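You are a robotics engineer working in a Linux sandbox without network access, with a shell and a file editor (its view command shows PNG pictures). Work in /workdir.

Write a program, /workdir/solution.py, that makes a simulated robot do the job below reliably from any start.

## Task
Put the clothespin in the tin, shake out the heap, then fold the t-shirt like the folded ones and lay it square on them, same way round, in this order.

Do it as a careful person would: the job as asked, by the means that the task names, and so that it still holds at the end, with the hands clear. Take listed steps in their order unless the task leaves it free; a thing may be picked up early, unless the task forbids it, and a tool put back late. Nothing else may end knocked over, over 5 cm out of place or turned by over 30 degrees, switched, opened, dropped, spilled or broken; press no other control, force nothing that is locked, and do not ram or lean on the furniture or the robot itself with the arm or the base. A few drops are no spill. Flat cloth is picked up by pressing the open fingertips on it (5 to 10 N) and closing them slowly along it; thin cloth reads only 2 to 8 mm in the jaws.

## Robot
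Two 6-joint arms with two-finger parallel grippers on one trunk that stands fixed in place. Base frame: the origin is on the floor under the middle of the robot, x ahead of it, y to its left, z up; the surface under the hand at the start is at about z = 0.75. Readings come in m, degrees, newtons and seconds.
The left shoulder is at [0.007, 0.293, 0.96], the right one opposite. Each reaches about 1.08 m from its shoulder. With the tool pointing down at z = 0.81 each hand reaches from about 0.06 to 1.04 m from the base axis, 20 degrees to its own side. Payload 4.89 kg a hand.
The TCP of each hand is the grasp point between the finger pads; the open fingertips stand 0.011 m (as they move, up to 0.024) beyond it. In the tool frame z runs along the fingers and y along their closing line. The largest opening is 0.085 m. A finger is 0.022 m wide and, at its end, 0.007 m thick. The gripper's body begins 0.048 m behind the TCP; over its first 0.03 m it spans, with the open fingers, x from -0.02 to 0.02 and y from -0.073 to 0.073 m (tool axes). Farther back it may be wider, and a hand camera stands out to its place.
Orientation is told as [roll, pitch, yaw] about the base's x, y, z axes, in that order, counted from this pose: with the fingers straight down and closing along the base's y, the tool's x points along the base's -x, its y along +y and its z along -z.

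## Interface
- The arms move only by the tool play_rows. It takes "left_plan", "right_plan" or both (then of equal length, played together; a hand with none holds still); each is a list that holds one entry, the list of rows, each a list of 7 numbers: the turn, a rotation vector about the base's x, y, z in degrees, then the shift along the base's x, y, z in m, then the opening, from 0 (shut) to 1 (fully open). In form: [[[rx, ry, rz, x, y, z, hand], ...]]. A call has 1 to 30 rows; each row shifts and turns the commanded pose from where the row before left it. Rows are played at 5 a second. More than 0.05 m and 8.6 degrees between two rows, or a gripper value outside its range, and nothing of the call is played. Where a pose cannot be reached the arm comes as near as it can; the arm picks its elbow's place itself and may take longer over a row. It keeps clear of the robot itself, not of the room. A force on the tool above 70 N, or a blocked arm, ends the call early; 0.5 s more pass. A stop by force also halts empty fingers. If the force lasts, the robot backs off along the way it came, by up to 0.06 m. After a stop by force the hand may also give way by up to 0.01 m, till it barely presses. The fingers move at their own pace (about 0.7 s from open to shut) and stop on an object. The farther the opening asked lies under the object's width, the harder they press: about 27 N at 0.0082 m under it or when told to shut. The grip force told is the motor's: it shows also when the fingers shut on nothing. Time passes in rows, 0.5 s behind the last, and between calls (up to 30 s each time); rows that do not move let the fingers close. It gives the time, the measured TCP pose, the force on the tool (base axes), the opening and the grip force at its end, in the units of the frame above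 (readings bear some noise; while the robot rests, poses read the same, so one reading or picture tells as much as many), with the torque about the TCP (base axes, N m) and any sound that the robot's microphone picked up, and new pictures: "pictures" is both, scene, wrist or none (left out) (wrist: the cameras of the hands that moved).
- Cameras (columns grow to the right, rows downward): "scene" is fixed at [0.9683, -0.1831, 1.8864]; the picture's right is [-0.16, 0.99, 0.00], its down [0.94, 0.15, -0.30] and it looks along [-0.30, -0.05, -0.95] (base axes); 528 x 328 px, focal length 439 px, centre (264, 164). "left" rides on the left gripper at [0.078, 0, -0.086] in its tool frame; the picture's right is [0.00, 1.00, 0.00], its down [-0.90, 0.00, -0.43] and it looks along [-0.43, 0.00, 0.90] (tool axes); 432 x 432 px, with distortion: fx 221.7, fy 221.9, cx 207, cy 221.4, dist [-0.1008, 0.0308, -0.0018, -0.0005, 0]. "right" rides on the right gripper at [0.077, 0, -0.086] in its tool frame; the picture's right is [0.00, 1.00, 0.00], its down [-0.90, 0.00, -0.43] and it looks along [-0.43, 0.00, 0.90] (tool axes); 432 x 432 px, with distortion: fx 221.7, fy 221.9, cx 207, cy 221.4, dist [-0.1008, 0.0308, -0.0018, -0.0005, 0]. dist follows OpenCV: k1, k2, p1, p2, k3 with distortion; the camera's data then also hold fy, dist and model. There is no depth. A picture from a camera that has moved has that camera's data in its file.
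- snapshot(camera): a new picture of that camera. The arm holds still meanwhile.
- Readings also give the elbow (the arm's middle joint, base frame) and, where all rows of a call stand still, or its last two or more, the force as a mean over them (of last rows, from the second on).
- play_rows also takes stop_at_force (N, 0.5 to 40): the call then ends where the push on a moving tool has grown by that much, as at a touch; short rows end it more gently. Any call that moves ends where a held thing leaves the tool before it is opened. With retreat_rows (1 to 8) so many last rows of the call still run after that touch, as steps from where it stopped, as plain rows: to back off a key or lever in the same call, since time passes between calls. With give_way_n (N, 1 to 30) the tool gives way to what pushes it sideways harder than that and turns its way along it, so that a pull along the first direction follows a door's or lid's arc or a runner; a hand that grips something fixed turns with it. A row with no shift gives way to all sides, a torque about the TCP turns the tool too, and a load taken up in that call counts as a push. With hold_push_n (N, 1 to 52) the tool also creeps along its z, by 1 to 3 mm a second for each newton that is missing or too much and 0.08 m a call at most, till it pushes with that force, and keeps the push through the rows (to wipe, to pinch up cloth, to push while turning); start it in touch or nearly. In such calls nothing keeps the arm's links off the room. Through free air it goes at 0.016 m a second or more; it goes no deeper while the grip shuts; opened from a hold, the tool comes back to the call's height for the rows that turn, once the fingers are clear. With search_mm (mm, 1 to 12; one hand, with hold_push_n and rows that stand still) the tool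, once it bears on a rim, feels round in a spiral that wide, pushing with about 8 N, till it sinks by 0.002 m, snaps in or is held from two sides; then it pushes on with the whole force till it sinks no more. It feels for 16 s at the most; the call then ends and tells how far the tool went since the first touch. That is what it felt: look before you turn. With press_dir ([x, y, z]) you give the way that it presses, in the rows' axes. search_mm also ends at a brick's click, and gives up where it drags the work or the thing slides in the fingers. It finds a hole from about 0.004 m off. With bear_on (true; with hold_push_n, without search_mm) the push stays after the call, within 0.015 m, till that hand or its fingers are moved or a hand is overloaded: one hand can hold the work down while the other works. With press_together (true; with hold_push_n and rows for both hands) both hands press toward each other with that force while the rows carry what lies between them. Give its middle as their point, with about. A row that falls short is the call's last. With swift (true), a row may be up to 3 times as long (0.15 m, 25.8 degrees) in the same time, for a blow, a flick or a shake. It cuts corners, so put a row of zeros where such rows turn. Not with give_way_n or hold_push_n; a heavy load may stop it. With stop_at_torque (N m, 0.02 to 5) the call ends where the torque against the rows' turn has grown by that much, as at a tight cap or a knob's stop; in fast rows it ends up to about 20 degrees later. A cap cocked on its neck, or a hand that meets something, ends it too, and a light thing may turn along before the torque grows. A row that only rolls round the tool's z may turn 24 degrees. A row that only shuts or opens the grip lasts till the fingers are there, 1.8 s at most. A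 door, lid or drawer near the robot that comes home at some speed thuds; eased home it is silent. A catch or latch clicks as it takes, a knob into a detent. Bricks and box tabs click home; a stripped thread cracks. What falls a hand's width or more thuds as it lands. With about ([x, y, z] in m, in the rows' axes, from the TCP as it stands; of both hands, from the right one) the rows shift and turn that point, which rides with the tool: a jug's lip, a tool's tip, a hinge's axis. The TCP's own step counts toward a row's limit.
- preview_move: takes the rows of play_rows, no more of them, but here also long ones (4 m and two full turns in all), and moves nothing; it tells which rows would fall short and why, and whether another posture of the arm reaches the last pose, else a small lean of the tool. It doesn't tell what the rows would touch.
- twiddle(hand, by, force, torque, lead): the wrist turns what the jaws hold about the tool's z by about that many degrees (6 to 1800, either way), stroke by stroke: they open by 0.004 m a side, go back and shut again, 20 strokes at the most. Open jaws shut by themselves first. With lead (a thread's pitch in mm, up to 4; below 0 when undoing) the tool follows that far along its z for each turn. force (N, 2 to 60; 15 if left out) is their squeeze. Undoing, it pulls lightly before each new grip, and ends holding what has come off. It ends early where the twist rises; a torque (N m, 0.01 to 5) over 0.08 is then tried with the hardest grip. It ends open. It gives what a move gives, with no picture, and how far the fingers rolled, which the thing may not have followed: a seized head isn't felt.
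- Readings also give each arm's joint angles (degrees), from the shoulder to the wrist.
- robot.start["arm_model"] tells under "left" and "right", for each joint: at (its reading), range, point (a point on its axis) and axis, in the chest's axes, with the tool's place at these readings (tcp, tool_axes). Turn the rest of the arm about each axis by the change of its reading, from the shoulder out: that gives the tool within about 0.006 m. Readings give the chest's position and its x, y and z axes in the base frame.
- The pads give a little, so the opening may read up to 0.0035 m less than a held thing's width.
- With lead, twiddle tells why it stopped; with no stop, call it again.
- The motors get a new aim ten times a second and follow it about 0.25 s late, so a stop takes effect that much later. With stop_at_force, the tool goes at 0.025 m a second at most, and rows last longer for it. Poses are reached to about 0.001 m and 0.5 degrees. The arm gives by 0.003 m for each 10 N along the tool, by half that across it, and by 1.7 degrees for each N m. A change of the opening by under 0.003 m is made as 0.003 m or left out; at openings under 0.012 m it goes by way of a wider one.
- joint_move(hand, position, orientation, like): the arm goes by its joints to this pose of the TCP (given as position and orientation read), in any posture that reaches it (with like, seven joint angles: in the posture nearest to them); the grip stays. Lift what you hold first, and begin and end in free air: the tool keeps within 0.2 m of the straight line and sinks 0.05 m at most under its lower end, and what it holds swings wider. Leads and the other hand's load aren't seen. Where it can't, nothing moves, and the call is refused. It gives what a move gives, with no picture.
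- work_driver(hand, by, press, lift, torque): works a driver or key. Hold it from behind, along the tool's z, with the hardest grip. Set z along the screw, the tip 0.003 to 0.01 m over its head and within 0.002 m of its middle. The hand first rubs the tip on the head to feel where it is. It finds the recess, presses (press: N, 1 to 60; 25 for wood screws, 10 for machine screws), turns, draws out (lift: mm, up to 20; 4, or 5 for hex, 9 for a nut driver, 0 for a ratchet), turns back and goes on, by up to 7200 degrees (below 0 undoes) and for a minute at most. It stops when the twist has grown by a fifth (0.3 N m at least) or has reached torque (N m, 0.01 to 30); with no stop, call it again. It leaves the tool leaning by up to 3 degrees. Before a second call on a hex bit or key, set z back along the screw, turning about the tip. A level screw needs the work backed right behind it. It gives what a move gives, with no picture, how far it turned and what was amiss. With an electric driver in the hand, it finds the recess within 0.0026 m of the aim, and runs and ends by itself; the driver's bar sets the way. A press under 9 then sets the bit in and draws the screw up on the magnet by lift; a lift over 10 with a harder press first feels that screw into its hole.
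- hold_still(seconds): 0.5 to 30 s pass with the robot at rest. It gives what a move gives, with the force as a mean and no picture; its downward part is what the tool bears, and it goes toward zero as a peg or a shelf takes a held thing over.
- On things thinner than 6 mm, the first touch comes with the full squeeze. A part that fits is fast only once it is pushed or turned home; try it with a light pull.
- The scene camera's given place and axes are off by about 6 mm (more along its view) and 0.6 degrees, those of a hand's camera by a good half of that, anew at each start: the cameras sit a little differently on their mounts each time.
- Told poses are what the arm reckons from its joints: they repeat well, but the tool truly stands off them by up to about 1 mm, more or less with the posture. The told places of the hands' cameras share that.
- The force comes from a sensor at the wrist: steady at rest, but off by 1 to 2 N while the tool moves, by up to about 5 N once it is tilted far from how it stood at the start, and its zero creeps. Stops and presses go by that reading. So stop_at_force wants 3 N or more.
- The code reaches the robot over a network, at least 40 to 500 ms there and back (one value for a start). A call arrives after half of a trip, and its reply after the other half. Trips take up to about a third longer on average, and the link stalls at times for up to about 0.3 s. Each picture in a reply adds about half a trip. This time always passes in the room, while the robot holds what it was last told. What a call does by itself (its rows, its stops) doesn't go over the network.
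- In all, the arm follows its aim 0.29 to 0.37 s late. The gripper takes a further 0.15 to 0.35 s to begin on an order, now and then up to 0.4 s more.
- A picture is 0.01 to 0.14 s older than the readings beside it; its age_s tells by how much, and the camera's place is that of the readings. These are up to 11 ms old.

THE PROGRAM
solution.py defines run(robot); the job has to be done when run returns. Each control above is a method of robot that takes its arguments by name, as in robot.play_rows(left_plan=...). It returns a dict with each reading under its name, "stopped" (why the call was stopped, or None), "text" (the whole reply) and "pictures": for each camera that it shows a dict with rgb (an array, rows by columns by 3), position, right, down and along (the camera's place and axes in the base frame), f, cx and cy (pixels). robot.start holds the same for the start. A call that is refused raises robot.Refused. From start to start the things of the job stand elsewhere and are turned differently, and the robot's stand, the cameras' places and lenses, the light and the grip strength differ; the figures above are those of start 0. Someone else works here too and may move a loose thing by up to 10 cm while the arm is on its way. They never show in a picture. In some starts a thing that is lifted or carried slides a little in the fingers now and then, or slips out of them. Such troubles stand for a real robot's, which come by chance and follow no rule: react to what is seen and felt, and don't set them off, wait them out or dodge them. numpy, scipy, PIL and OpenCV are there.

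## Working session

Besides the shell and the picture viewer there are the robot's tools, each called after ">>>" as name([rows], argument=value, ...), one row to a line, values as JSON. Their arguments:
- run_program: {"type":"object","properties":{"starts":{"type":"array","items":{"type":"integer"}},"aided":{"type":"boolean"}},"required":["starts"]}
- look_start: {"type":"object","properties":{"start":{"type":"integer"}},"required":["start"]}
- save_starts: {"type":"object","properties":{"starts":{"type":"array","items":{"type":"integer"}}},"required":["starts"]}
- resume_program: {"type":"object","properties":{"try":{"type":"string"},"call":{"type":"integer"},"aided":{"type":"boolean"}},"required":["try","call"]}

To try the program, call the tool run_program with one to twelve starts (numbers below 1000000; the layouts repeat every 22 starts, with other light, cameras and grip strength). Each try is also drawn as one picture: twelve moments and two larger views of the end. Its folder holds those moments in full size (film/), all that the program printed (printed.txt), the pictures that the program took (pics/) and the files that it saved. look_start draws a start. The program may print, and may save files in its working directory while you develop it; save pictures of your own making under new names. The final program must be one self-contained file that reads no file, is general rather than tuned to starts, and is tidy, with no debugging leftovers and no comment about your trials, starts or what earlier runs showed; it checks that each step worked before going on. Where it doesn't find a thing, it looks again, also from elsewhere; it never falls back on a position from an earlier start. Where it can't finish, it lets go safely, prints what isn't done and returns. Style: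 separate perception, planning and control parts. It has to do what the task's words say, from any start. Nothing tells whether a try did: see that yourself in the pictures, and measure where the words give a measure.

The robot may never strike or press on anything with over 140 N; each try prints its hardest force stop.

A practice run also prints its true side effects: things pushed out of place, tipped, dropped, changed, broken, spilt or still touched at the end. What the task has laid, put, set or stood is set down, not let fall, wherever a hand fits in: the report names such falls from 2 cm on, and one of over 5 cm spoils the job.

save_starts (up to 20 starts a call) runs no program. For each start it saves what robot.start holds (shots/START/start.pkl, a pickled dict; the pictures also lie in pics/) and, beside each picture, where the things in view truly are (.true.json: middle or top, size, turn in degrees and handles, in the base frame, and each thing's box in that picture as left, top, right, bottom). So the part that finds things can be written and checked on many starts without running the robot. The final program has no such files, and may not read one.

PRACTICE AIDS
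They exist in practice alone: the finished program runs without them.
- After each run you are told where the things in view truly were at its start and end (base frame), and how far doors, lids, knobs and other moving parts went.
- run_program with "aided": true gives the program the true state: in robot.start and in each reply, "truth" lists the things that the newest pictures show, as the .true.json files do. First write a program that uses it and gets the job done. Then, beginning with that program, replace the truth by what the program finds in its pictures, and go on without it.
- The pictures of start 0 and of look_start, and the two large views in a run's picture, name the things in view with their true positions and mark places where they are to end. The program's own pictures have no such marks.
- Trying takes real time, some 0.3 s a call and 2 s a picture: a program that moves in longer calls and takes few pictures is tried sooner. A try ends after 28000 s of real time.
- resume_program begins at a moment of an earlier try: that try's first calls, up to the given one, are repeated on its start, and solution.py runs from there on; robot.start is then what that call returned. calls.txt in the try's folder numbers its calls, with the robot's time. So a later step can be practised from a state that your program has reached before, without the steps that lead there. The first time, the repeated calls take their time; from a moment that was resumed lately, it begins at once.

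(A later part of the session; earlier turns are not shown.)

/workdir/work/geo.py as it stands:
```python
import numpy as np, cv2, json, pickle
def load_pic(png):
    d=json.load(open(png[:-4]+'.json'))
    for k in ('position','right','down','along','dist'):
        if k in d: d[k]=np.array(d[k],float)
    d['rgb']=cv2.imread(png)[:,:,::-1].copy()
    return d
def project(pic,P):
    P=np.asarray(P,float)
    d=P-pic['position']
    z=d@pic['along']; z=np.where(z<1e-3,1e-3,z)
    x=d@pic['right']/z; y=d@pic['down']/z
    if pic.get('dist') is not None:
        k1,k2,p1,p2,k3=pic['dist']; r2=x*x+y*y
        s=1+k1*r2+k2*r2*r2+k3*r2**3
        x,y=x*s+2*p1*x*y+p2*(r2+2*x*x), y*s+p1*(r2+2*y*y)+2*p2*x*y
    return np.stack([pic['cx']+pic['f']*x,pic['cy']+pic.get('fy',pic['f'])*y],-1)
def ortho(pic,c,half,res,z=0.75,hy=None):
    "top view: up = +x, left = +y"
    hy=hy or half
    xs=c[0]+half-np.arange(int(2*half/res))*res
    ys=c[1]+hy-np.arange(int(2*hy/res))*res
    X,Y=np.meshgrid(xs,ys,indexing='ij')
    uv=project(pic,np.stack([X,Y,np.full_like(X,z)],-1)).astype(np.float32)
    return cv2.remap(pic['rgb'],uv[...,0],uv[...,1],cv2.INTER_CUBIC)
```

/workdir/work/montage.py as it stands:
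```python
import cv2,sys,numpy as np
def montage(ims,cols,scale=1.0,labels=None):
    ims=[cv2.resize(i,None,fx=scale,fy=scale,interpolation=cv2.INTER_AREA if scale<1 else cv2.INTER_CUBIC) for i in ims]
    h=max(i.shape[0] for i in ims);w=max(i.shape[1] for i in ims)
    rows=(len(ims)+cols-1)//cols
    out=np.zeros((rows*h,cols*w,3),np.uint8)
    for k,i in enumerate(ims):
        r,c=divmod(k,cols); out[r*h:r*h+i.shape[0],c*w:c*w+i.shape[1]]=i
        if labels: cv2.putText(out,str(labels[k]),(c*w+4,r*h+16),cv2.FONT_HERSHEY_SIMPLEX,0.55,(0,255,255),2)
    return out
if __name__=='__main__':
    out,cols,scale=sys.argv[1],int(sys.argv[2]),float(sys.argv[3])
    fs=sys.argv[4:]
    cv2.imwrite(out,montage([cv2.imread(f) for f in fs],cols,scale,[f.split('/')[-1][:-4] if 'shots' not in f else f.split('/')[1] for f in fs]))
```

```bash
cd /workdir; which gcc cc g++ clang tcc rustc; python3 -c "import numba" ; python3 -c "import matplotlib"; python3 -c "import pkgutil; print(sorted(m.name for m in pkgutil.iter_modules() if 'site-packages' in str(m.module_finder)))"
cat > solution.py <<'E'
import numpy as np, time, os, sys
from scipy.spatial.transform import Rotation as Rot
R0=np.diag([-1.,1.,-1.])
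def rpy(r,p,y): return Rot.from_euler('xyz',[r,p,y],degrees=True).as_matrix()@R0
class Bot:
    def __init__(s,robot):
        s.r=robot; s.last=robot.start
        s.open={h:min(1,robot.start[h+'_opening']/0.085) for h in('left','right')}
    def pos(s,h): return np.array(s.last[h+'_position'])
    def rot(s,h): return rpy(*s.last[h+'_orientation'])
    def play(s,plans,**kw):
        t=time.time()
        s.last=s.r.play_rows(**{h+'_plan':[np.asarray(p).tolist()] for h,p in plans.items()},**kw)
        for h,p in plans.items():
            s.open[h]=float(p[-1][6])
            print('%.1f'%s.last['t'],'wall %.1f'%(time.time()-t),h,len(p),s.last[h+'_position'],s.last[h+'_orientation'],s.last[h+'_force'],s.last[h+'_opening'],s.last['stopped'])
        return s.last
    def move(s,goals,step=0.045,**kw):
        n=1; D={}
        for h,g in goals.items():
            p,R,o=(list(g)+[None,None])[:3]
            d=np.zeros(3) if p is None else np.array(p)-s.pos(h)
            w=np.zeros(3) if R is None else Rot.from_matrix(R@s.rot(h).T).as_rotvec(degrees=True)
            D[h]=(w,d,s.open[h] if o is None else o)
            n=max(n,int(np.ceil(np.linalg.norm(d)/step)),int(np.ceil(np.linalg.norm(w)/8)))
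        k=n
        while k>0:
            m=min(k,30); k-=m
            s.play({h:[[*(w/n),*(d/n),o]]*m for h,(w,d,o) in D.items()},**kw)
def thing(r,name):
    t=r['truth']
    if isinstance(t,dict): t=t.get('things',t)
    return [x for x in t if x['name']==name]
def run(robot):
    print(os.getcwd(),os.listdir('.'),os.path.exists('/workdir/work/geo.py'))
    print(robot.start['truth'])
    b=Bot(robot)
    sh=thing(robot.start,'blue t-shirt')[0]
    c=np.array(sh['centre'])
    b.move({'left':([c[0]-0.03,c[1],0.95],R0)},pictures='wrist')
    b.move({'left':([c[0]-0.03,c[1],0.80],R0)},step=0.03,pictures='wrist')
    print(b.last['text'])
    b.play({'left':[[0,0,0,0,0,0,0]]*4},pictures='wrist')
    print(b.last['text'])
    b.move({'left':([c[0]-0.03,c[1],1.3],R0)},pictures='both')
    b.move({'left':([0.7,0.0,1.35],R0),'right':([0.6,-0.55,1.05],rpy(0,0,90)@Rot.from_euler('y',60,degrees=True).as_matrix())},pictures='both')
    print(b.last['text'])
    print(b.last['truth'])
    b.play({'left':[[0,0,0,0,0,0.1,0],[0]*7,[0,0,0,0,0,-0.1,0],[0]*7]*3},swift=True,pictures='both')
    robot.hold_still(seconds=2)
    r=robot.snapshot(camera='right'); print(r['truth'])
E
```

```text
['OpenGL', 'PIL', 'absl', 'etils', 'fsspec', 'glfw', 'importlib_resources', 'mujoco', 'numpy', 'scipy', 'typing_extensions', 'zipp']which: no gcc in (/usr/local/sbin:/usr/local/bin:/usr/sbin:/usr/bin:/sbin:/bin)
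which: no cc in (/usr/local/sbin:/usr/local/bin:/usr/sbin:/usr/bin:/sbin:/bin)
which: no g++ in (/usr/local/sbin:/usr/local/bin:/usr/sbin:/usr/bin:/sbin:/bin)
which: no clang in (/usr/local/sbin:/usr/local/bin:/usr/sbin:/usr/bin:/sbin:/bin)
which: no tcc in (/usr/local/sbin:/usr/local/bin:/usr/sbin:/usr/bin:/sbin:/bin)
which: no rustc in (/usr/local/sbin:/usr/local/bin:/usr/sbin:/usr/bin:/sbin:/bin)
Traceback (most recent call last):
  File "<string>", line 1, in <module>
    import numba
ModuleNotFoundError: No module named 'numba'
Traceback (most recent call last):
  File "<string>", line 1, in <module>
    import matplotlib
ModuleNotFoundError: No module named 'matplotlib'
```

>>> run_program(starts=[0], aided=true)

```text
start 0: the program ran to its end; ended at 19 s after 8 calls; force stops 0; side effects: child tee is still touched; picture: runs/004_start0/film.png
truly, at the start (base frame, m): clothespin middle [0.696, -0.314, 0.758], turned -82.0 degrees; peg tin top [0.913, -0.587, 0.754], turned -97.0 degrees; blue t-shirt middle [0.653, 0.151, 0.782], its own corners (two of the hem, then the upper outer ends) [[0.658, 0.072, 0.751], [0.649, 0.144, 0.751], [0.751, 0.201, 0.751], [0.576, 0.095, 0.751]], the middle of its top edge [0.675, 0.235, 0.755], 20% lying open; folded t-shirt middle [0.696, -0.597, 0.781], turned -87.0 degrees; folded t-shirt middle [0.696, -0.605, 0.76], turned -90.0 degrees
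truly, at the end (base frame, m): clothespin middle [0.696, -0.314, 0.758], turned -82.0 degrees; peg tin top [0.913, -0.587, 0.754], turned -97.0 degrees; blue t-shirt middle [0.676, 0.094, 1.247], its own corners (two of the hem, then the upper outer ends) [[0.686, 0.051, 1.168], [0.677, 0.094, 1.223], [0.74, 0.123, 1.156], [0.603, 0.09, 1.128]], the middle of its top edge [0.691, 0.128, 1.171], 14% lying open; folded t-shirt middle [0.696, -0.597, 0.781], turned -87.0 degrees; folded t-shirt middle [0.696, -0.605, 0.76], turned -90.0 degrees
ft hand out of reach, approached as far as the arm can: row 6 (row 6: joint 3 at its end (1 is at the shoulder); short by 0.014 m and 0.0 degrees)
right_position: [0.5845, -0.4398, 1.0298]
right_orientation: [-13.4, 24.5, 32.3]
right_force: [-1.3, -0.4, 0.0]
right_torque: [0.07, -0.17, 0.05]
right_opening: 0.0853
right_finger_force: 0.1
right_joint angles: [-5.4, 12.6, 0.0, 93.8, 95.1, 115.5, -38.1]
right_elbow: [0.1531, -0.4222, 1.3751]
left joints allow a turn about the tool's z of: [190.0, -150.0]
right joints allow a turn about the tool's z of: [210.0, -130.0]
chest position: [0.0, 0.0, 0.96]
chest axes: [[1.0, 0.0, 0.0001], [0.0, 1.0, 0.0], [-0.0001, 0.0, 1.0]]
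[{'name': 'clothespin', 'centre': [0.696, -0.314, 0.758], 'size': [0.081, 0.017, 0.016], 'yaw': -82.0, 'tilt': 0, 'foot_top_z': [0.75, 0.766]}, {'name': 'peg tin', 'top': [0.913, -0.587, 0.754], 'size': [0.119, 0.084], 'yaw': -97.0}, {'name': 'blue t-shirt', 'centre': [0.677, 0.092, 1.244], 'corners': [[0.755, 0.054, 1.216], [0.744, 0.149, 1.188], [0.623, 0.157, 1.182], [0.631, 0.018, 1.178]], 'top_z': 1.336, 'own_corners': [[0.685, 0.048, 1.166], [0.677, 0.092, 1.22], [0.744, 0.118, 1.153], [0.605, 0.085, 1.125]], 'lies_open': 0.14, 'neck': [0.69, 0.123, 1.167]}, {'name': 'folded t-shirt', 'centre': [0.696, -0.597, 0.781], 'size': [0.189, 0.229, 0.021], 'yaw': -87.0, 'tilt': 0, 'foot_top_z': [0.771, 0.792]}, {'name': 'folded t-shirt', 'centre': [0.696, -0.605, 0.76], 'size': [0.189, 0.229, 0.021], 'yaw': -90.0, 'tilt': 0, 'foot_top_z': [0.748, 0.772]}]
15.3 wall 9.7 left 12 [0.6491, 0.0984, 1.318] [-0.1, -0.5, -0.1] [0.7, -0.6, -1.0] 0.0105 None
[{'name': 'clothespin', 'centre': [0.696, -0.314, 0.758], 'size': [0.081, 0.017, 0.016], 'yaw': -82.0, 'tilt': 0, 'foot_top_z': [0.75, 0.766]}, {'name': 'peg tin', 'top': [0.913, -0.587, 0.754], 'size': [0.119, 0.084], 'yaw': -97.0}, {'name': 'blue t-shirt', 'centre': [0.676, 0.094, 1.247], 'corners': [[0.755, 0.057, 1.219], [0.74, 0.155, 1.191], [0.623, 0.16, 1.186], [0.631, 0.023, 1.177]], 'top_z': 1.339, 'own_corners': [[0.686, 0.051, 1.168], [0.677, 0.094, 1.223], [0.74, 0.123, 1.156], [0.603, 0.09, 1.128]], 'lies_open': 0.14, 'neck': [0.691, 0.128, 1.171]}, {'name': 'folded t-shirt', 'centre': [0.696, -0.597, 0.781], 'size': [0.189, 0.229, 0.021], 'yaw': -87.0, 'tilt': 0, 'foot_top_z': [0.771, 0.792]}, {'name': 'folded t-shirt', 'centre': [0.696, -0.605, 0.76], 'size': [0.189, 0.229, 0.021], 'yaw': -90.0, 'tilt': 0, 'foot_top_z':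 [0.748, 0.772]}]
```

```bash
cd /workdir; ls -R runs/004_start0; cut -c1-260 runs/004_start0/printed.txt; cat runs/004_start0/calls.txt | cut -c1-200
```

```text
runs/004_start0:
calls.txt
film
film.png
pics
printed.txt
solution.py

runs/004_start0/film:
00_0s.png
01_0s.png
02_7s.png
03_7s.png
04_11s.png
05_11s.png
06_13s.png
07_13s.png
08_15s.png
09_15s.png
10_19s.png
11_19s.png

runs/004_start0/pics:
000_left.json
000_left.png
000_right.json
000_right.png
000_scene.json
000_scene.png
001_left.json
001_left.png
002_left.json
002_left.png
003_left.json
003_left.png
005_left.json
005_left.png
005_scene.json
005_scene.png
006_left.json
006_left.png
006_right.json
006_right.png
006_scene.json
006_scene.png
007_left.json
007_left.png
007_scene.json
007_scene.png
009_right.json
009_right.png
/workdir/runs/004_start0 ['.link', 'solution.py', 'printed.txt', 'pics'] True
[{'name': 'clothespin', 'centre': [0.696, -0.314, 0.758], 'size': [0.081, 0.017, 0.016], 'yaw': -82.0, 'tilt': 0, 'foot_top_z': [0.75, 0.766]}, {'name': 'peg tin', 'top': [0.913, -0.587, 0.754], 'size': [0.119, 0.084], 'yaw': -97.0}, {'name': 'blue t-shirt', '
1.5 wall 1.5 left 4 [0.6231, 0.1505, 0.9502] [-0.1, 0.1, 0.0] [-0.4, -0.8, -0.6] 0.0853 None
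3.7 wall 4.5 left 6 [0.6226, 0.1514, 0.7999] [0.0, 0.0, 0.0] [0.3, -0.2, 0.6] 0.0853 None
t: 3.7
left_position: [0.6226, 0.1514, 0.7999]
left_orientation: [0.0, 0.0, 0.0]
left_force: [0.3, -0.2, 0.6]
left_torque: [0.03, 0.05, 0.01]
left_opening: 0.0853
left_finger_force: 0.0
left_joint angles: [13.1, 32.8, 0.0, 101.9, 134.6, 90.0, 13.1]
left_elbow: [0.2831, 0.3612, 1.3169]
right_position: [0.5741, -0.3572, 1.0145]
right_orientation: [0.2, 0.1, -0.3]
right_force: [0.1, -0.1, -0.3]
right_torque: [0.01, 0.03, 0.01]
right_opening: 0.0853
right_finger_force: 0.0
right_joint angles: [-8.1, 4.0, 0.0, 104.9, 108.8, 89.8, -7.8]
right_elbow: [0.09, -0.4169, 1.3841]
left joints allow a turn about the tool's z of: [180.0, -160.0]
chest position: [-0.0001, 0.0, 0.96]
chest axes: [[1.0, 0.0, 0.0001], [0.0, 1.0, 0.0], [-0.0001, 0.0, 1.0]]
7.5 wall 22.9 left 4 [0.623, 0.1512, 0.8004] [0.1, -0.1, 0.2] [0.4, -1.2, 0.6] 0.0105 None
t: 7.5
left_position: [0.623, 0.1512, 0.8004]
left_orientation: [0.1, -0.1, 0.2]
left_force: [0.4, -1.2, 0.6]
left_mean force: [-0.03, -0.58, 0.72]
left_torque: [0.19, 0.06, 0.02]
left_opening: 0.0105
left_finger_force: 25.4
left_joint angles: [13.2, 32.7, 0.0, 101.9, 134.7, 90.1, 13.3]
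left_elbow: [0.2818, 0.361, 1.3179]
right_position: [0.5741, -0.3572, 1.0145]
right_orientation: [0.2, 0.1, -0.3]
right_force: [-0.3, 0.0, -0.8]
right_mean force: [0.01, -0.02, -0.42]
right_torque: [-0.01, -0.02, 0.01]
right_opening: 0.0853
right_finger_force: 0.2
right_joint angles: [-8.1, 4.0, 0.0, 104.9, 108.8, 89.8, -7.8]
right_elbow: [0.09, -0.4169, 1.3841]
left joints allow a turn about the tool's z of: [180.0, -160.0]
chest position: [0.0, 0.0, 0.96]
chest axes: [[1.0, 0.0, 0.0], [0.0, 1.0, 0.0], [0.0, 0.0, 1.0]]
10.8 wall 19.8 left 12 [0.622, 0.152, 1.2986] [-0.1, 0.1, -0.3] [-0.1, -1.0, -1.0] 0.0105 None
13.1 wall 11.6 left 14 [0.6495, 0.0977, 1.3155] [0.0, -0.2, -0.2] [0.2, -0.2, -0.5] 0.0105 None
13.1 wall 11.6 right 14 [0.5845, -0.4398, 1.0298] [-13.4, 24.5, 32.3] [-1.3, -0.4, 0.0] 0.0853 None
t: 13.1
left_position: [0.6495, 0.0977, 1.3155]
left_orientation: [0.0, -0.2, -0.2]
left_force: [0.2, -0.2, -0.5]
left_torque: [0.03, 0.04, 0.01]
left_opening: 0.0105
left_finger_force: 24.9
left_joint angles: [17.2, 42.5, 0.0, 1.1, 43.8, 90.0, 17.0]
left_elbow: [0.3321, 0.3291, 1.2728]
left hand out of reach, approached as far as the arm can: row 6 (row 6: joint 3 at its end (1 is at the shoulder); short by 0.014 m and 0.0 degrees)
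right_position: [0.5845, -0.4398, 1.0298]
right_orientation: [-13.4, 24.5, 32.3]
right_force: [-1.3, -0.4, 0.0]
right_torque: [0.07, -0.17, 0.05]
right_opening: 0.0853
right_finger_force: 0.1
right_joint angles: [-5.4, 12.6, 0.0, 93.8, 95.1, 115.5, -38.1]
right_elbow: [0.1531, -0.4222, 1.3751]
left joints allow a turn about the tool's z of: [190.0, -150.0]
right joints allow a turn about the tool's z of: [210.0, -130.0]
chest position: [0.0, 0.0, 0.96]
chest axes: [[1.0, 0.0, 0.0001], [0.0, 1.0, 0.0], [-0.0001, 0.0, 1.0]]
[{'name': 'clothespin', 'centre': [0.696, -0.314, 0.758], 'size': [0.081, 0.017, 0.016], 'yaw': -82.0, 'tilt': 0, 'foot_top_z': [0.75, 0.766]}, {'name': 'peg tin', 'top': [0.913, -0.587, 0.754], 'size': [0.119, 0.084], 'yaw': -97.0}, {'name': 'blue t-shirt', '
15.3 wall 9.7 left 12 [0.6491, 0.0984, 1.318] [-0.1, -0.5, -0.1] [0.7, -0.6, -1.0] 0.0105 None
[{'name': 'clothespin', 'centre': [0.696, -0.314, 0.758], 'size': [0.081, 0.017, 0.016], 'yaw': -82.0, 'tilt': 0, 'foot_top_z': [0.75, 0.766]}, {'name': 'peg tin', 'top': [0.913, -0.587, 0.754], 'size': [0.119, 0.084], 'yaw': -97.0}, {'name': 'blue t-shirt', '
1 1.5 s play_rows
2 3.7 s play_rows
3 7.5 s play_rows
4 10.8 s play_rows
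5 13.1 s play_rows
6 15.3 s play_rows
7 18.2 s hold_still
8 18.5 s snapshot
```

View /workdir/runs/004_start0/film.png

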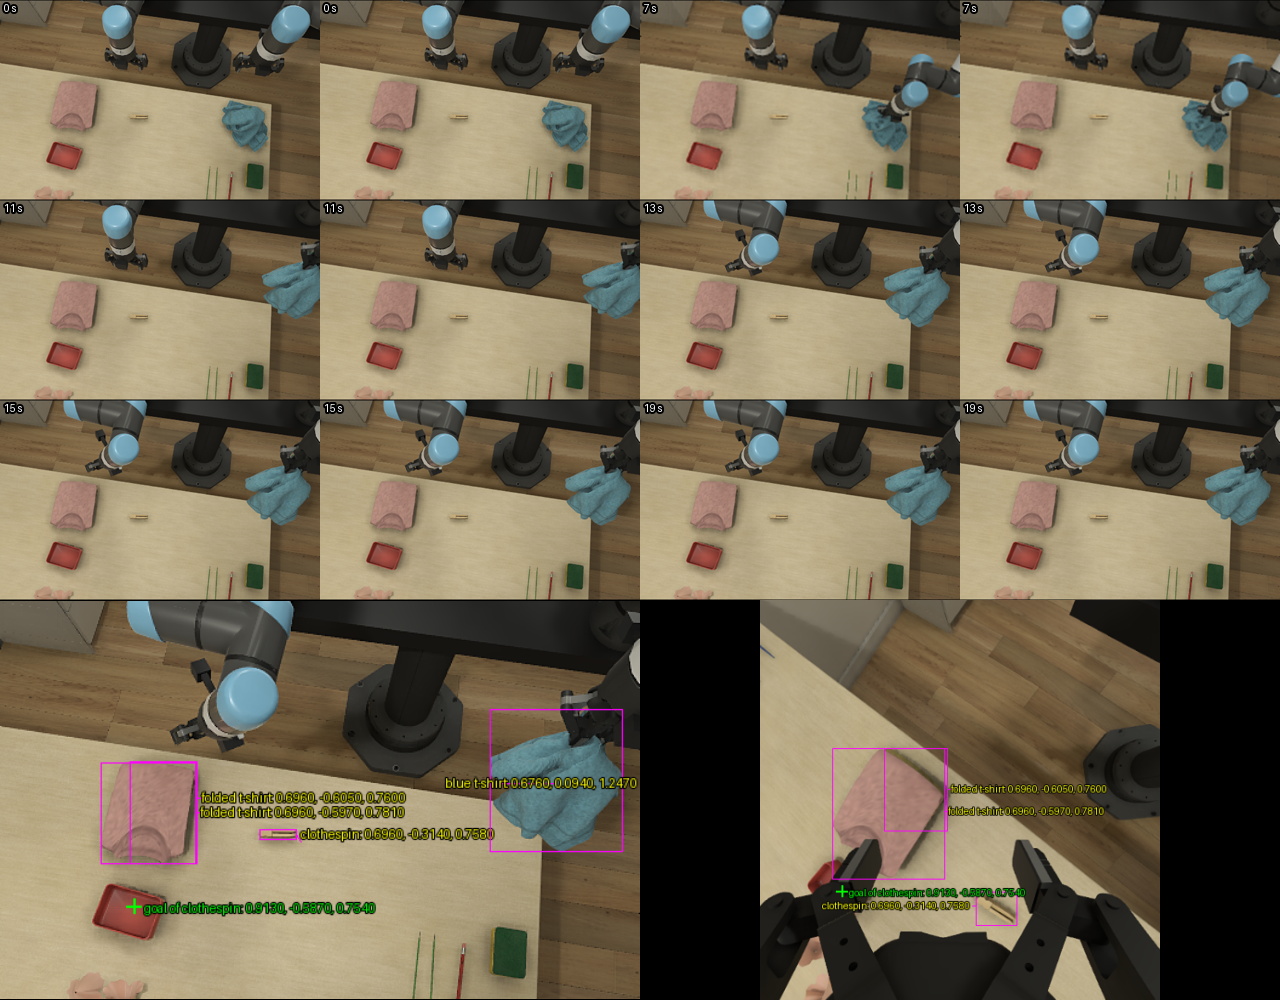

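```bash
cd /workdir; python3 work/montage.py work/m.png 3 1.25 runs/004_start0/pics/00{1,2,3,5,7}_left.png; ls -la runs/004_start0/.link runs/004_start0/film | head
```

```text
runs/004_start0/film:
total 3536
drwxr-xr-x 2 agent agent   4096 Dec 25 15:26 .
drwxr-xr-x 4 agent agent   4096 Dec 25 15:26 ..
-rw-r--r-- 1 agent agent 317259 Jan  1  1970 00_0s.png
-rw-r--r-- 1 agent agent 317259 Jan  1  1970 01_0s.png
-rw-r--r-- 1 agent agent 224048 Jan  1  1970 02_7s.png
-rw-r--r-- 1 agent agent 224048 Jan  1  1970 03_7s.png
-rw-r--r-- 1 agent agent 313379 Jan  1  1970 04_11s.png
-rw-r--r-- 1 agent agent 313379 Jan  1  1970 05_11s.pngls: cannot access 'runs/004_start0/.link': No such file or directory
```

View /workdir/work/m.png

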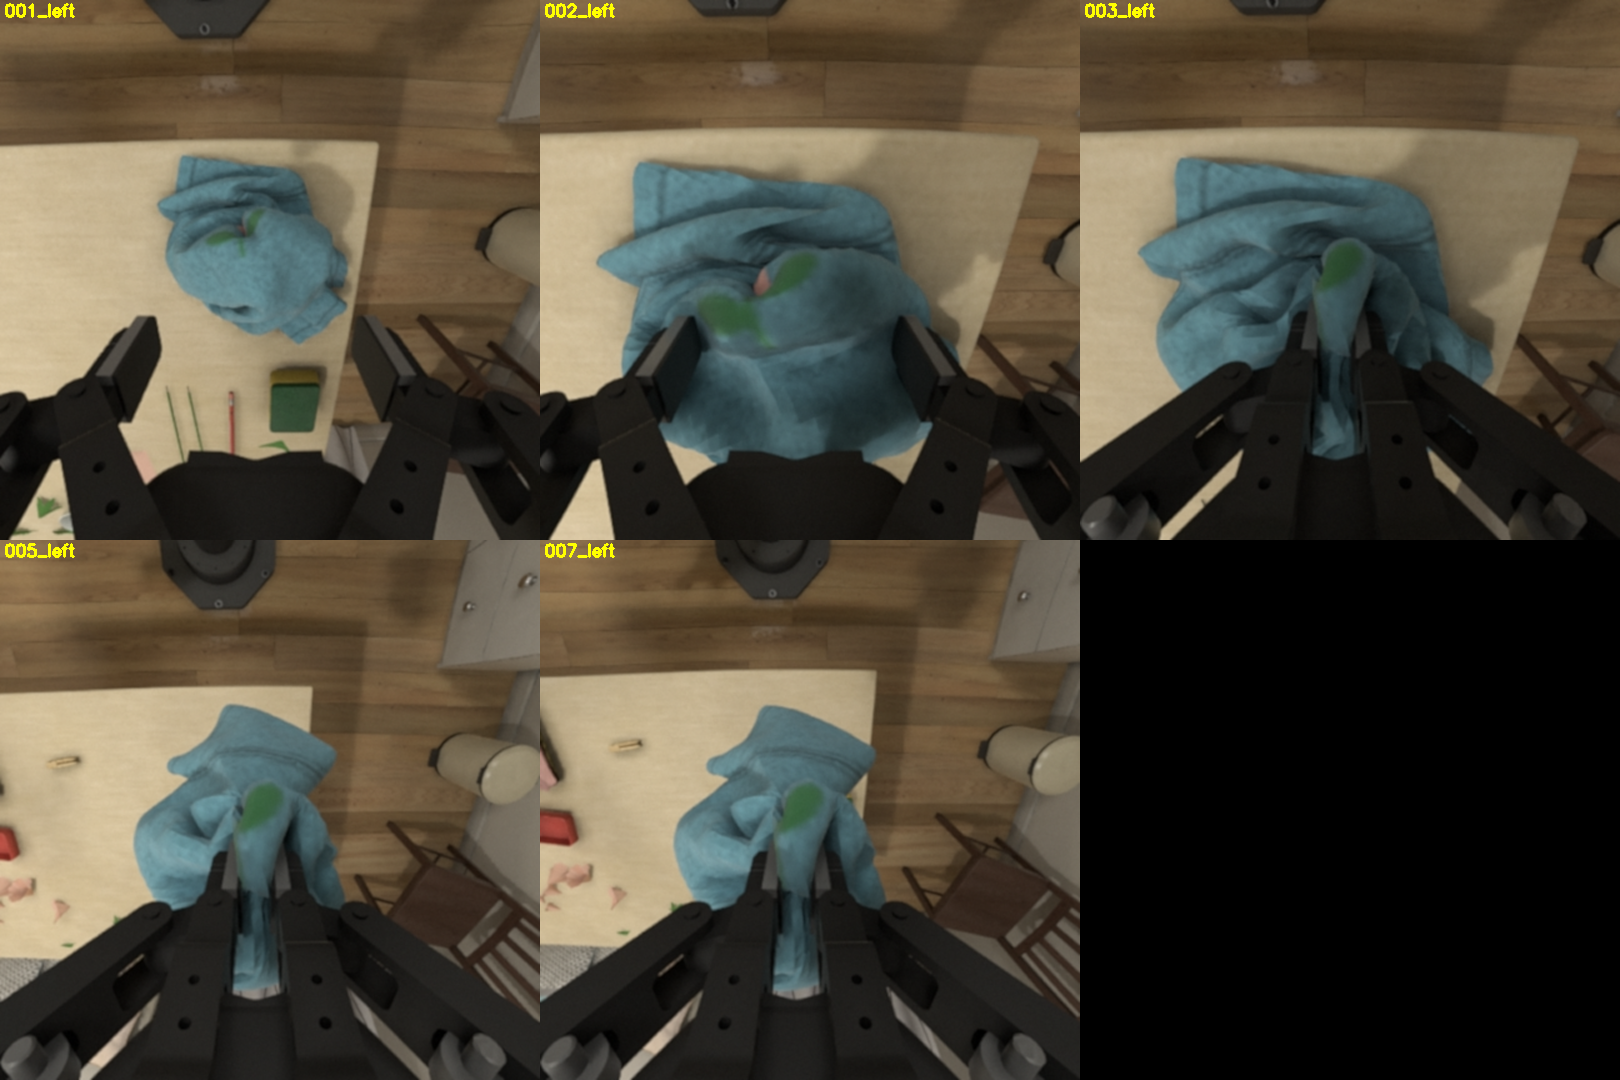

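```bash
cd /workdir; cat > work/kin.py <<'E'
import numpy as np, pickle
from scipy.spatial.transform import Rotation as Rot
R0=np.diag([-1.,1.,-1.])
def rpy(r,p,y): return Rot.from_euler('xyz',[r,p,y],degrees=True).as_matrix()@R0
def fk(m,q):
    R=np.eye(3);t=np.zeros(3);pts=[]
    for i in range(7):
        a=np.array(m['axis'][i]);p=np.array(m['point'][i])
        pts.append(R@p+t+[0,0,.96])
        if not a.any(): continue
        Ri=Rot.from_rotvec(a/np.linalg.norm(a)*np.radians(q[i]-m['at'][i])).as_matrix()
        t=R@(p-Ri@p)+t; R=R@Ri
    return R@np.array(m['tcp'])+t+[0,0,.96],R@np.array(m['tool_axes']).T,np.array(pts)
def ik(side,p,R):
    "analytic; returns joint angles (6), stretch (shoulder-wrist distance), wrist point"
    s=1 if side=='left' else -1
    base=np.array([0.06,0.42*s,0.96]); z=R[:,2]
    W=p-0.2423*z-base
    r=np.hypot(W[0],W[1]); az=np.arctan2(W[1],W[0])+s*np.arcsin(min(1,0.134/r))
    e=np.array([np.cos(az),np.sin(az),0]); n=np.array([-e[1],e[0],0])
    a=np.cross(z,n); a/=np.linalg.norm(a)
    W4=W-0.0997*a
    u,v=W4@e,W4[2]; d=np.hypot(u,v)
    c=(d*d-0.425**2-0.3922**2)/(2*0.425*0.3922)
    el=np.arccos(np.clip(c,-1,1))
    sh=np.arctan2(u,v)-np.arctan2(0.3922*np.sin(el),0.425+0.3922*np.cos(el))
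    j4=sh+el-np.pi/2+np.arctan2(a[2],a@e)+np.pi/2
    j5=np.arccos(np.clip(-s*(z@n),-1,1))
    x=R[:,0]
    j6=s*np.arctan2(np.cross(-a,x)@(-z),-a@x)
    return np.degrees([-s*az,sh,el,j4,j5,j6]),d,W4+base
if __name__=='__main__':
    d=pickle.load(open('shots/0/start.pkl','rb'))
    rng=np.random.default_rng(0)
    for h in('left','right'):
        m=d['arm_model'][h]
        for k in range(4):
            q=np.array(m['at'])+(k>0)*rng.uniform(-30,30,7);q[2]=0
            p,R,_=fk(m,q)
            print(h,np.round(q[[0,1,3,4,5,6]],1),np.round(ik(h,p,R)[0],1))
E
python3 work/kin.py
cat > work/t1.py <<'E'
import sys; sys.path.insert(0,'work')
from geo import *; from montage import montage
c=[0.653,0.151]
ims=[]
for f in ['001_left','000_left','000_scene']:
    im=ortho(load_pic(f'runs/004_start0/pics/{f}.png'),c,0.16,0.0006,0.755)[:,:,::-1].copy()
    for p in [[0.658, 0.072], [0.649, 0.144], [0.751, 0.201], [0.576, 0.095],[0.675,0.235]]:
        cv2.circle(im,(int((c[1]+.16-p[1])/.0006),int((c[0]+.16-p[0])/.0006)),4,(0,0,255),-1)
    ims.append(im)
cv2.imwrite('work/o.png',montage(ims,3))
E
python3 work/t1.py
```

```text
left [22.5 14.1 83.  97.1 90.  22.5] [22.5 14.1 82.9 97.1 90.  22.5]
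left [ 36.3  16.7 101.9  67.3 111.4  -5.5] [ 36.3  16.7 101.9  67.2 111.4  -5.4]
left [36.3 -5.4 85.5 85.1 85.3 -5.8] [36.3 -5.4 85.4 85.  85.3 -5.8]
left [ -0.   24.3  89.9  90.1 119.8  51.4] [ -0.   24.3  89.8  90.1 119.8  51.4]
right [ -8.1   4.  104.9 108.8  89.8  -7.8] [ -8.1   4.  104.8 108.7  89.8  -7.8]
right [-19.5   3.2 130.9 100.2  94.1 -18.5] [-19.5   3.2 130.9 100.2  94.1 -18.5]
right [ -2.5  -5.7 128.3  92.4  97.2 -32.8] [ -2.4  -5.7 128.2  92.4  97.2 -32.8]
right [ 11.8  21.3 127.5  82.3  80.  -28.8] [ 11.8  21.3 127.4  82.3  80.  -28.8]
```

View /workdir/work/o.png

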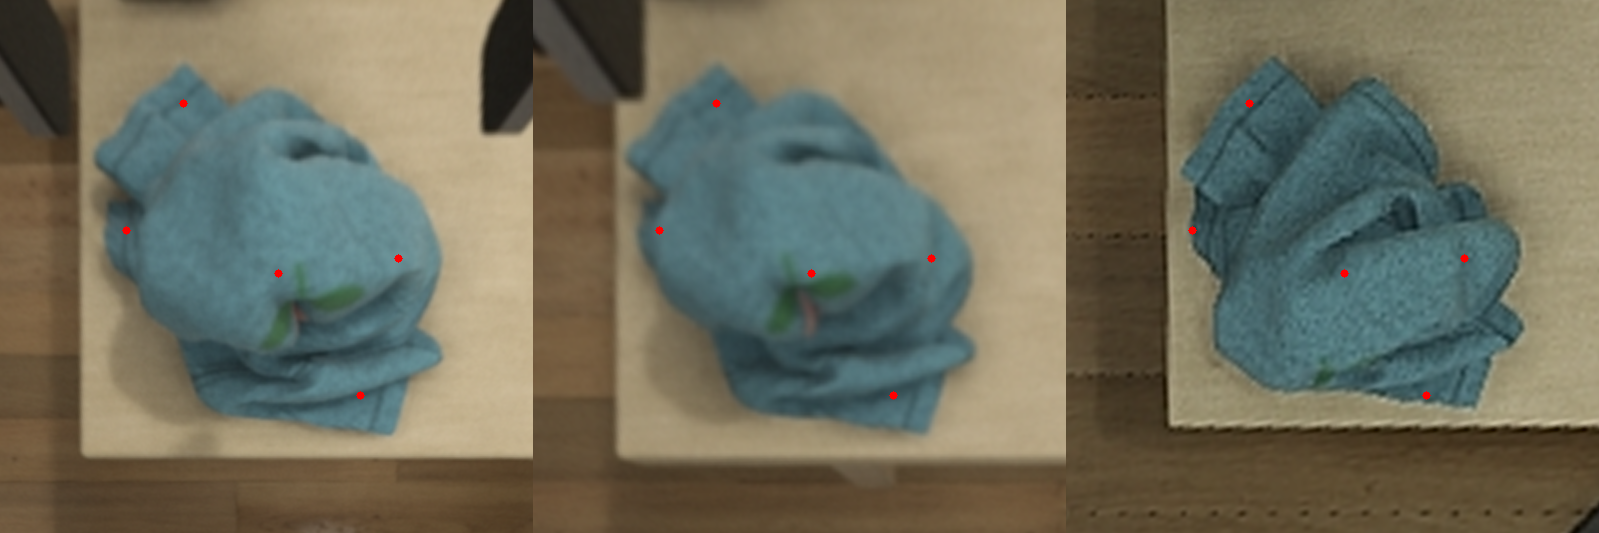

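```bash
cd /workdir; cat > work/lib.py <<'E'
import numpy as np, time, os, sys, json
from scipy.spatial.transform import Rotation as Rot
from kin import *
from geo import *
H=('left','right'); TABLE=0.75
def yawR(y): return rpy(0,0,y)
def rotv(axis,deg): 
    axis=np.asarray(axis,float); return Rot.from_rotvec(axis/np.linalg.norm(axis)*np.radians(deg)).as_matrix()
def lean(R,d,deg):
    "fingers lean toward horizontal direction d"
    return rotv(np.cross([0,0,-1.],[d[0],d[1],0.]),deg)@R
def tip(o): 
    s=(o/2-0.0055)/0.05715; return 0.024-0.05715*(1-np.sqrt(1-s*s))
def start_no():
    import re; m=re.search(r'start(\d+)',os.getcwd()); return int(m.group(1)) if m else -1
class Bot:
    def __init__(s,robot):
        s.r=robot; s.last=robot.start; s.t0=time.time(); s.truth={}
        s.open={h:(0 if robot.start[h+'_finger_force']>5 else min(1,robot.start[h+'_opening']/0.085)) for h in H}
        s.note(robot.start); s.n=0
    def note(s,r):
        for x in r.get('truth') or []:
            k=x['name']
            if k=='folded t-shirt' and x['centre'][2]<0.77: continue
            s.truth[k]=x
    def shirt(s):
        x=s.truth['blue t-shirt']; print('   SHIRT',x['own_corners'],'neck',x['neck'],'open',x['lies_open'],'top',x['top_z']); return x
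    def pos(s,h): return np.array(s.last[h+'_position'])
    def rot(s,h): return rpy(*s.last[h+'_orientation'])
    def play(s,plans,**kw):
        t=time.time()
        s.last=s.r.play_rows(**{h+'_plan':[np.asarray(p,float).tolist()] for h,p in plans.items()},**kw)
        s.note(s.last); s.n+=1
        for h,p in plans.items():
            s.open[h]=float(p[-1][6])
            print('#%d %.1f'%(s.n,s.last['t']),'w%.0f'%(time.time()-t),h[0],len(p),s.last[h+'_position'],s.last[h+'_orientation'],s.last[h+'_force'],s.last[h+'_opening'],s.last['stopped'] or '')
        for l in s.last['text'].split('\n'):
            if ':' not in l[:28] or 'reach' in l:
                if 'allow a turn' not in l: print('      >',l)
        return s.last
    def snap(s,c):
        r=s.r.snapshot(camera=c); s.note(r); s.n+=1; return r['pictures'][c]
    def path(s,ways,step=0.045,turn=8,pictures='none',**kw):
        "ways: list of {hand:(p,R,o)}, optional 'n' rows"
        hs=[h for h in H if any(h in w for w in ways)]
        cur={h:[s.pos(h),s.rot(h),s.open[h]] for h in hs}; rows={h:[] for h in hs}
        for w in ways:
            n=w.get('n',1); D={}
            for h in hs:
                p,R,o=(list(w.get(h,()))+[None]*3)[:3]
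                p=cur[h][0] if p is None else np.array(p,float); R=cur[h][1] if R is None else R; o=cur[h][2] if o is None else o
                d=p-cur[h][0]; v=Rot.from_matrix(R@cur[h][1].T).as_rotvec(degrees=True)
                D[h]=(v,d,cur[h][2],o); cur[h]=[p,R,o]
                n=max(n,int(np.ceil(np.linalg.norm(d)/step-1e-6)),int(np.ceil(np.linalg.norm(v)/turn-1e-6)))
                q,st,_=ik(h,p,R)
                if st>0.815 or abs(q[5])>174: print('   !!',h,p,'stretch %.3f'%st,np.round(q))
            for h,(v,d,o0,o) in D.items():
                rows[h]+=[[*(v/n),*(d/n),o0+(o-o0)*(k+1)/n if w.get('ramp') else o] for k in range(n)]
        n=len(rows[hs[0]])
        if step>0.05 or turn>8.6: kw['swift']=True
        for i in range(0,n,30):
            s.play({h:rows[h][i:i+30] for h in hs},pictures=pictures if i+30>=n else 'none',**kw)
        return s.last
    def move(s,w,**kw): return s.path([w],**kw)
    def pinch(s,g,o=0.045,press=0.002,pictures='none',z=TABLE,n=5):
        "g: hand:(xy,R); hands are above already"
        P=lambda h,oo,dz:np.array([g[h][0][0],g[h][0][1],z+dz])-g[h][1][:,2]*tip(oo)
        s.path([{h:(P(h,o,0.02),g[h][1],o/0.085) for h in g},{'n':2,**{h:(P(h,o,-press),g[h][1]) for h in g}}],pictures=pictures)
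        ways=[{h:(P(h,oo,-press),None,oo/0.085) for h in g} for oo in np.linspace(o,0,n+1)[1:]]
        s.path(ways+[{'n':2}],pictures=pictures)
def wrap(a,period=360): return (a+period/2)%period-period/2
def peg_truth(b):
    peg=b.truth['clothespin']; tin=b.truth['peg tin']
    y=wrap(peg['yaw'],180); p=np.array(peg['centre']); t=np.array(tin['top'])
    y2=y+wrap(tin['yaw']-y,180)
    b.path([{'right':([p[0],p[1],0.86],yawR(y),0.5)},{'right':([p[0],p[1],0.777],)}])
    b.move({'right':(None,None,0),'n':3})
    b.path([{'right':([p[0],p[1],0.85],)},{'right':([t[0],t[1],0.85],yawR(y2))},{'right':([t[0],t[1],0.783],)}],pictures='wrist')
    b.move({'right':(None,None,0.35),'n':2})
    b.move({'right':([t[0],t[1],0.88],)})
E
cat > solution.py <<'E'
import sys; sys.path.insert(0,'/workdir/work')
from lib import *
def run(robot):
    b=Bot(robot); S=start_no(); print(time.ctime())
    sh=b.shirt(); c=np.array(sh['centre'])
    A=np.array(sh['own_corners'][2]);B=np.array(sh['own_corners'][3])
    rot=np.degrees(np.arctan2(*(A-B)[1::-1]))-31.2
    peg_truth(b)
    Rz=rotv([0,0,1],rot)
    A=A+Rz@[-0.012,0.012,0]; B=B+Rz@[-0.002,-0.003,0]
    RA=yawR(-134+rot); RB=yawR(75+rot)
    b.move({'left':([A[0],A[1],0.92],RA,0.55),'right':([B[0],B[1]-0.05,0.92],RB,0.55)},pictures='wrist')
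    b.move({'left':([A[0],A[1],0.88],RA,0.55),'right':([B[0],B[1],0.88],RB,0.55)})
    b.pinch({'left':(A,RA),'right':(B,RB)},pictures='wrist')
    x=c[0]+0.0; y=c[1]-0.3
    def hold(x,w,z,t=0): return {'left':([x,y+w/2,z],lean(yawR(-90),[1,0],t)),'right':([x,y-w/2,z],lean(yawR(90),[1,0],t))}
    b.path([{'left':([A[0],A[1],0.95],),'right':([B[0],B[1],0.95],)},hold(x,0.34,1.2,20)],pictures='both'); b.shirt()
    for w in (0.40,0.44,0.47,0.50,0.52,0.54):
        b.path([hold(x,w,1.2,20),{'n':2}],pictures='none')
        f=b.last['right_mean force'][1]-b.last['left_mean force'][1]; print('tension',w,f/2)
        if f/2>1.5: break
    w-=0.015
    b.path([hold(x,w,1.2,20)],pictures='both'); b.shirt()
    b.path([hold(x,w,1.12,20),{'n':1},hold(x,w,1.2,20),{'n':1}]*2,step=0.14,pictures='both'); b.shirt()
    x0=c[0]-0.1
    if S%2==0:
        b.path([hold(x0,w,1.2,20),hold(x0+0.05,w,1.0,20),hold(x0+0.25,w,0.83,30),hold(x0+0.42,w,0.785,30)],pictures='both')
    else:
        b.path([hold(x0+0.4,w,1.15,40),hold(x0+0.35,w,1.0,20),hold(x0+0.18,w,0.85,10),hold(x0,w,0.78,0)],pictures='both')
    b.move({h:(None,None,0.5) for h in H}|{'n':2})
    b.path([{h:(b.pos(h)+[0,0,0.1],) for h in H},{'left':([x0+0.15,y+0.3,1.2],yawR(-60),1),'right':([x0+0.15,y-0.3,1.2],yawR(60),1)}],pictures='both'); b.shirt()
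    print(time.ctime())
E
```

```text
(no output)
```

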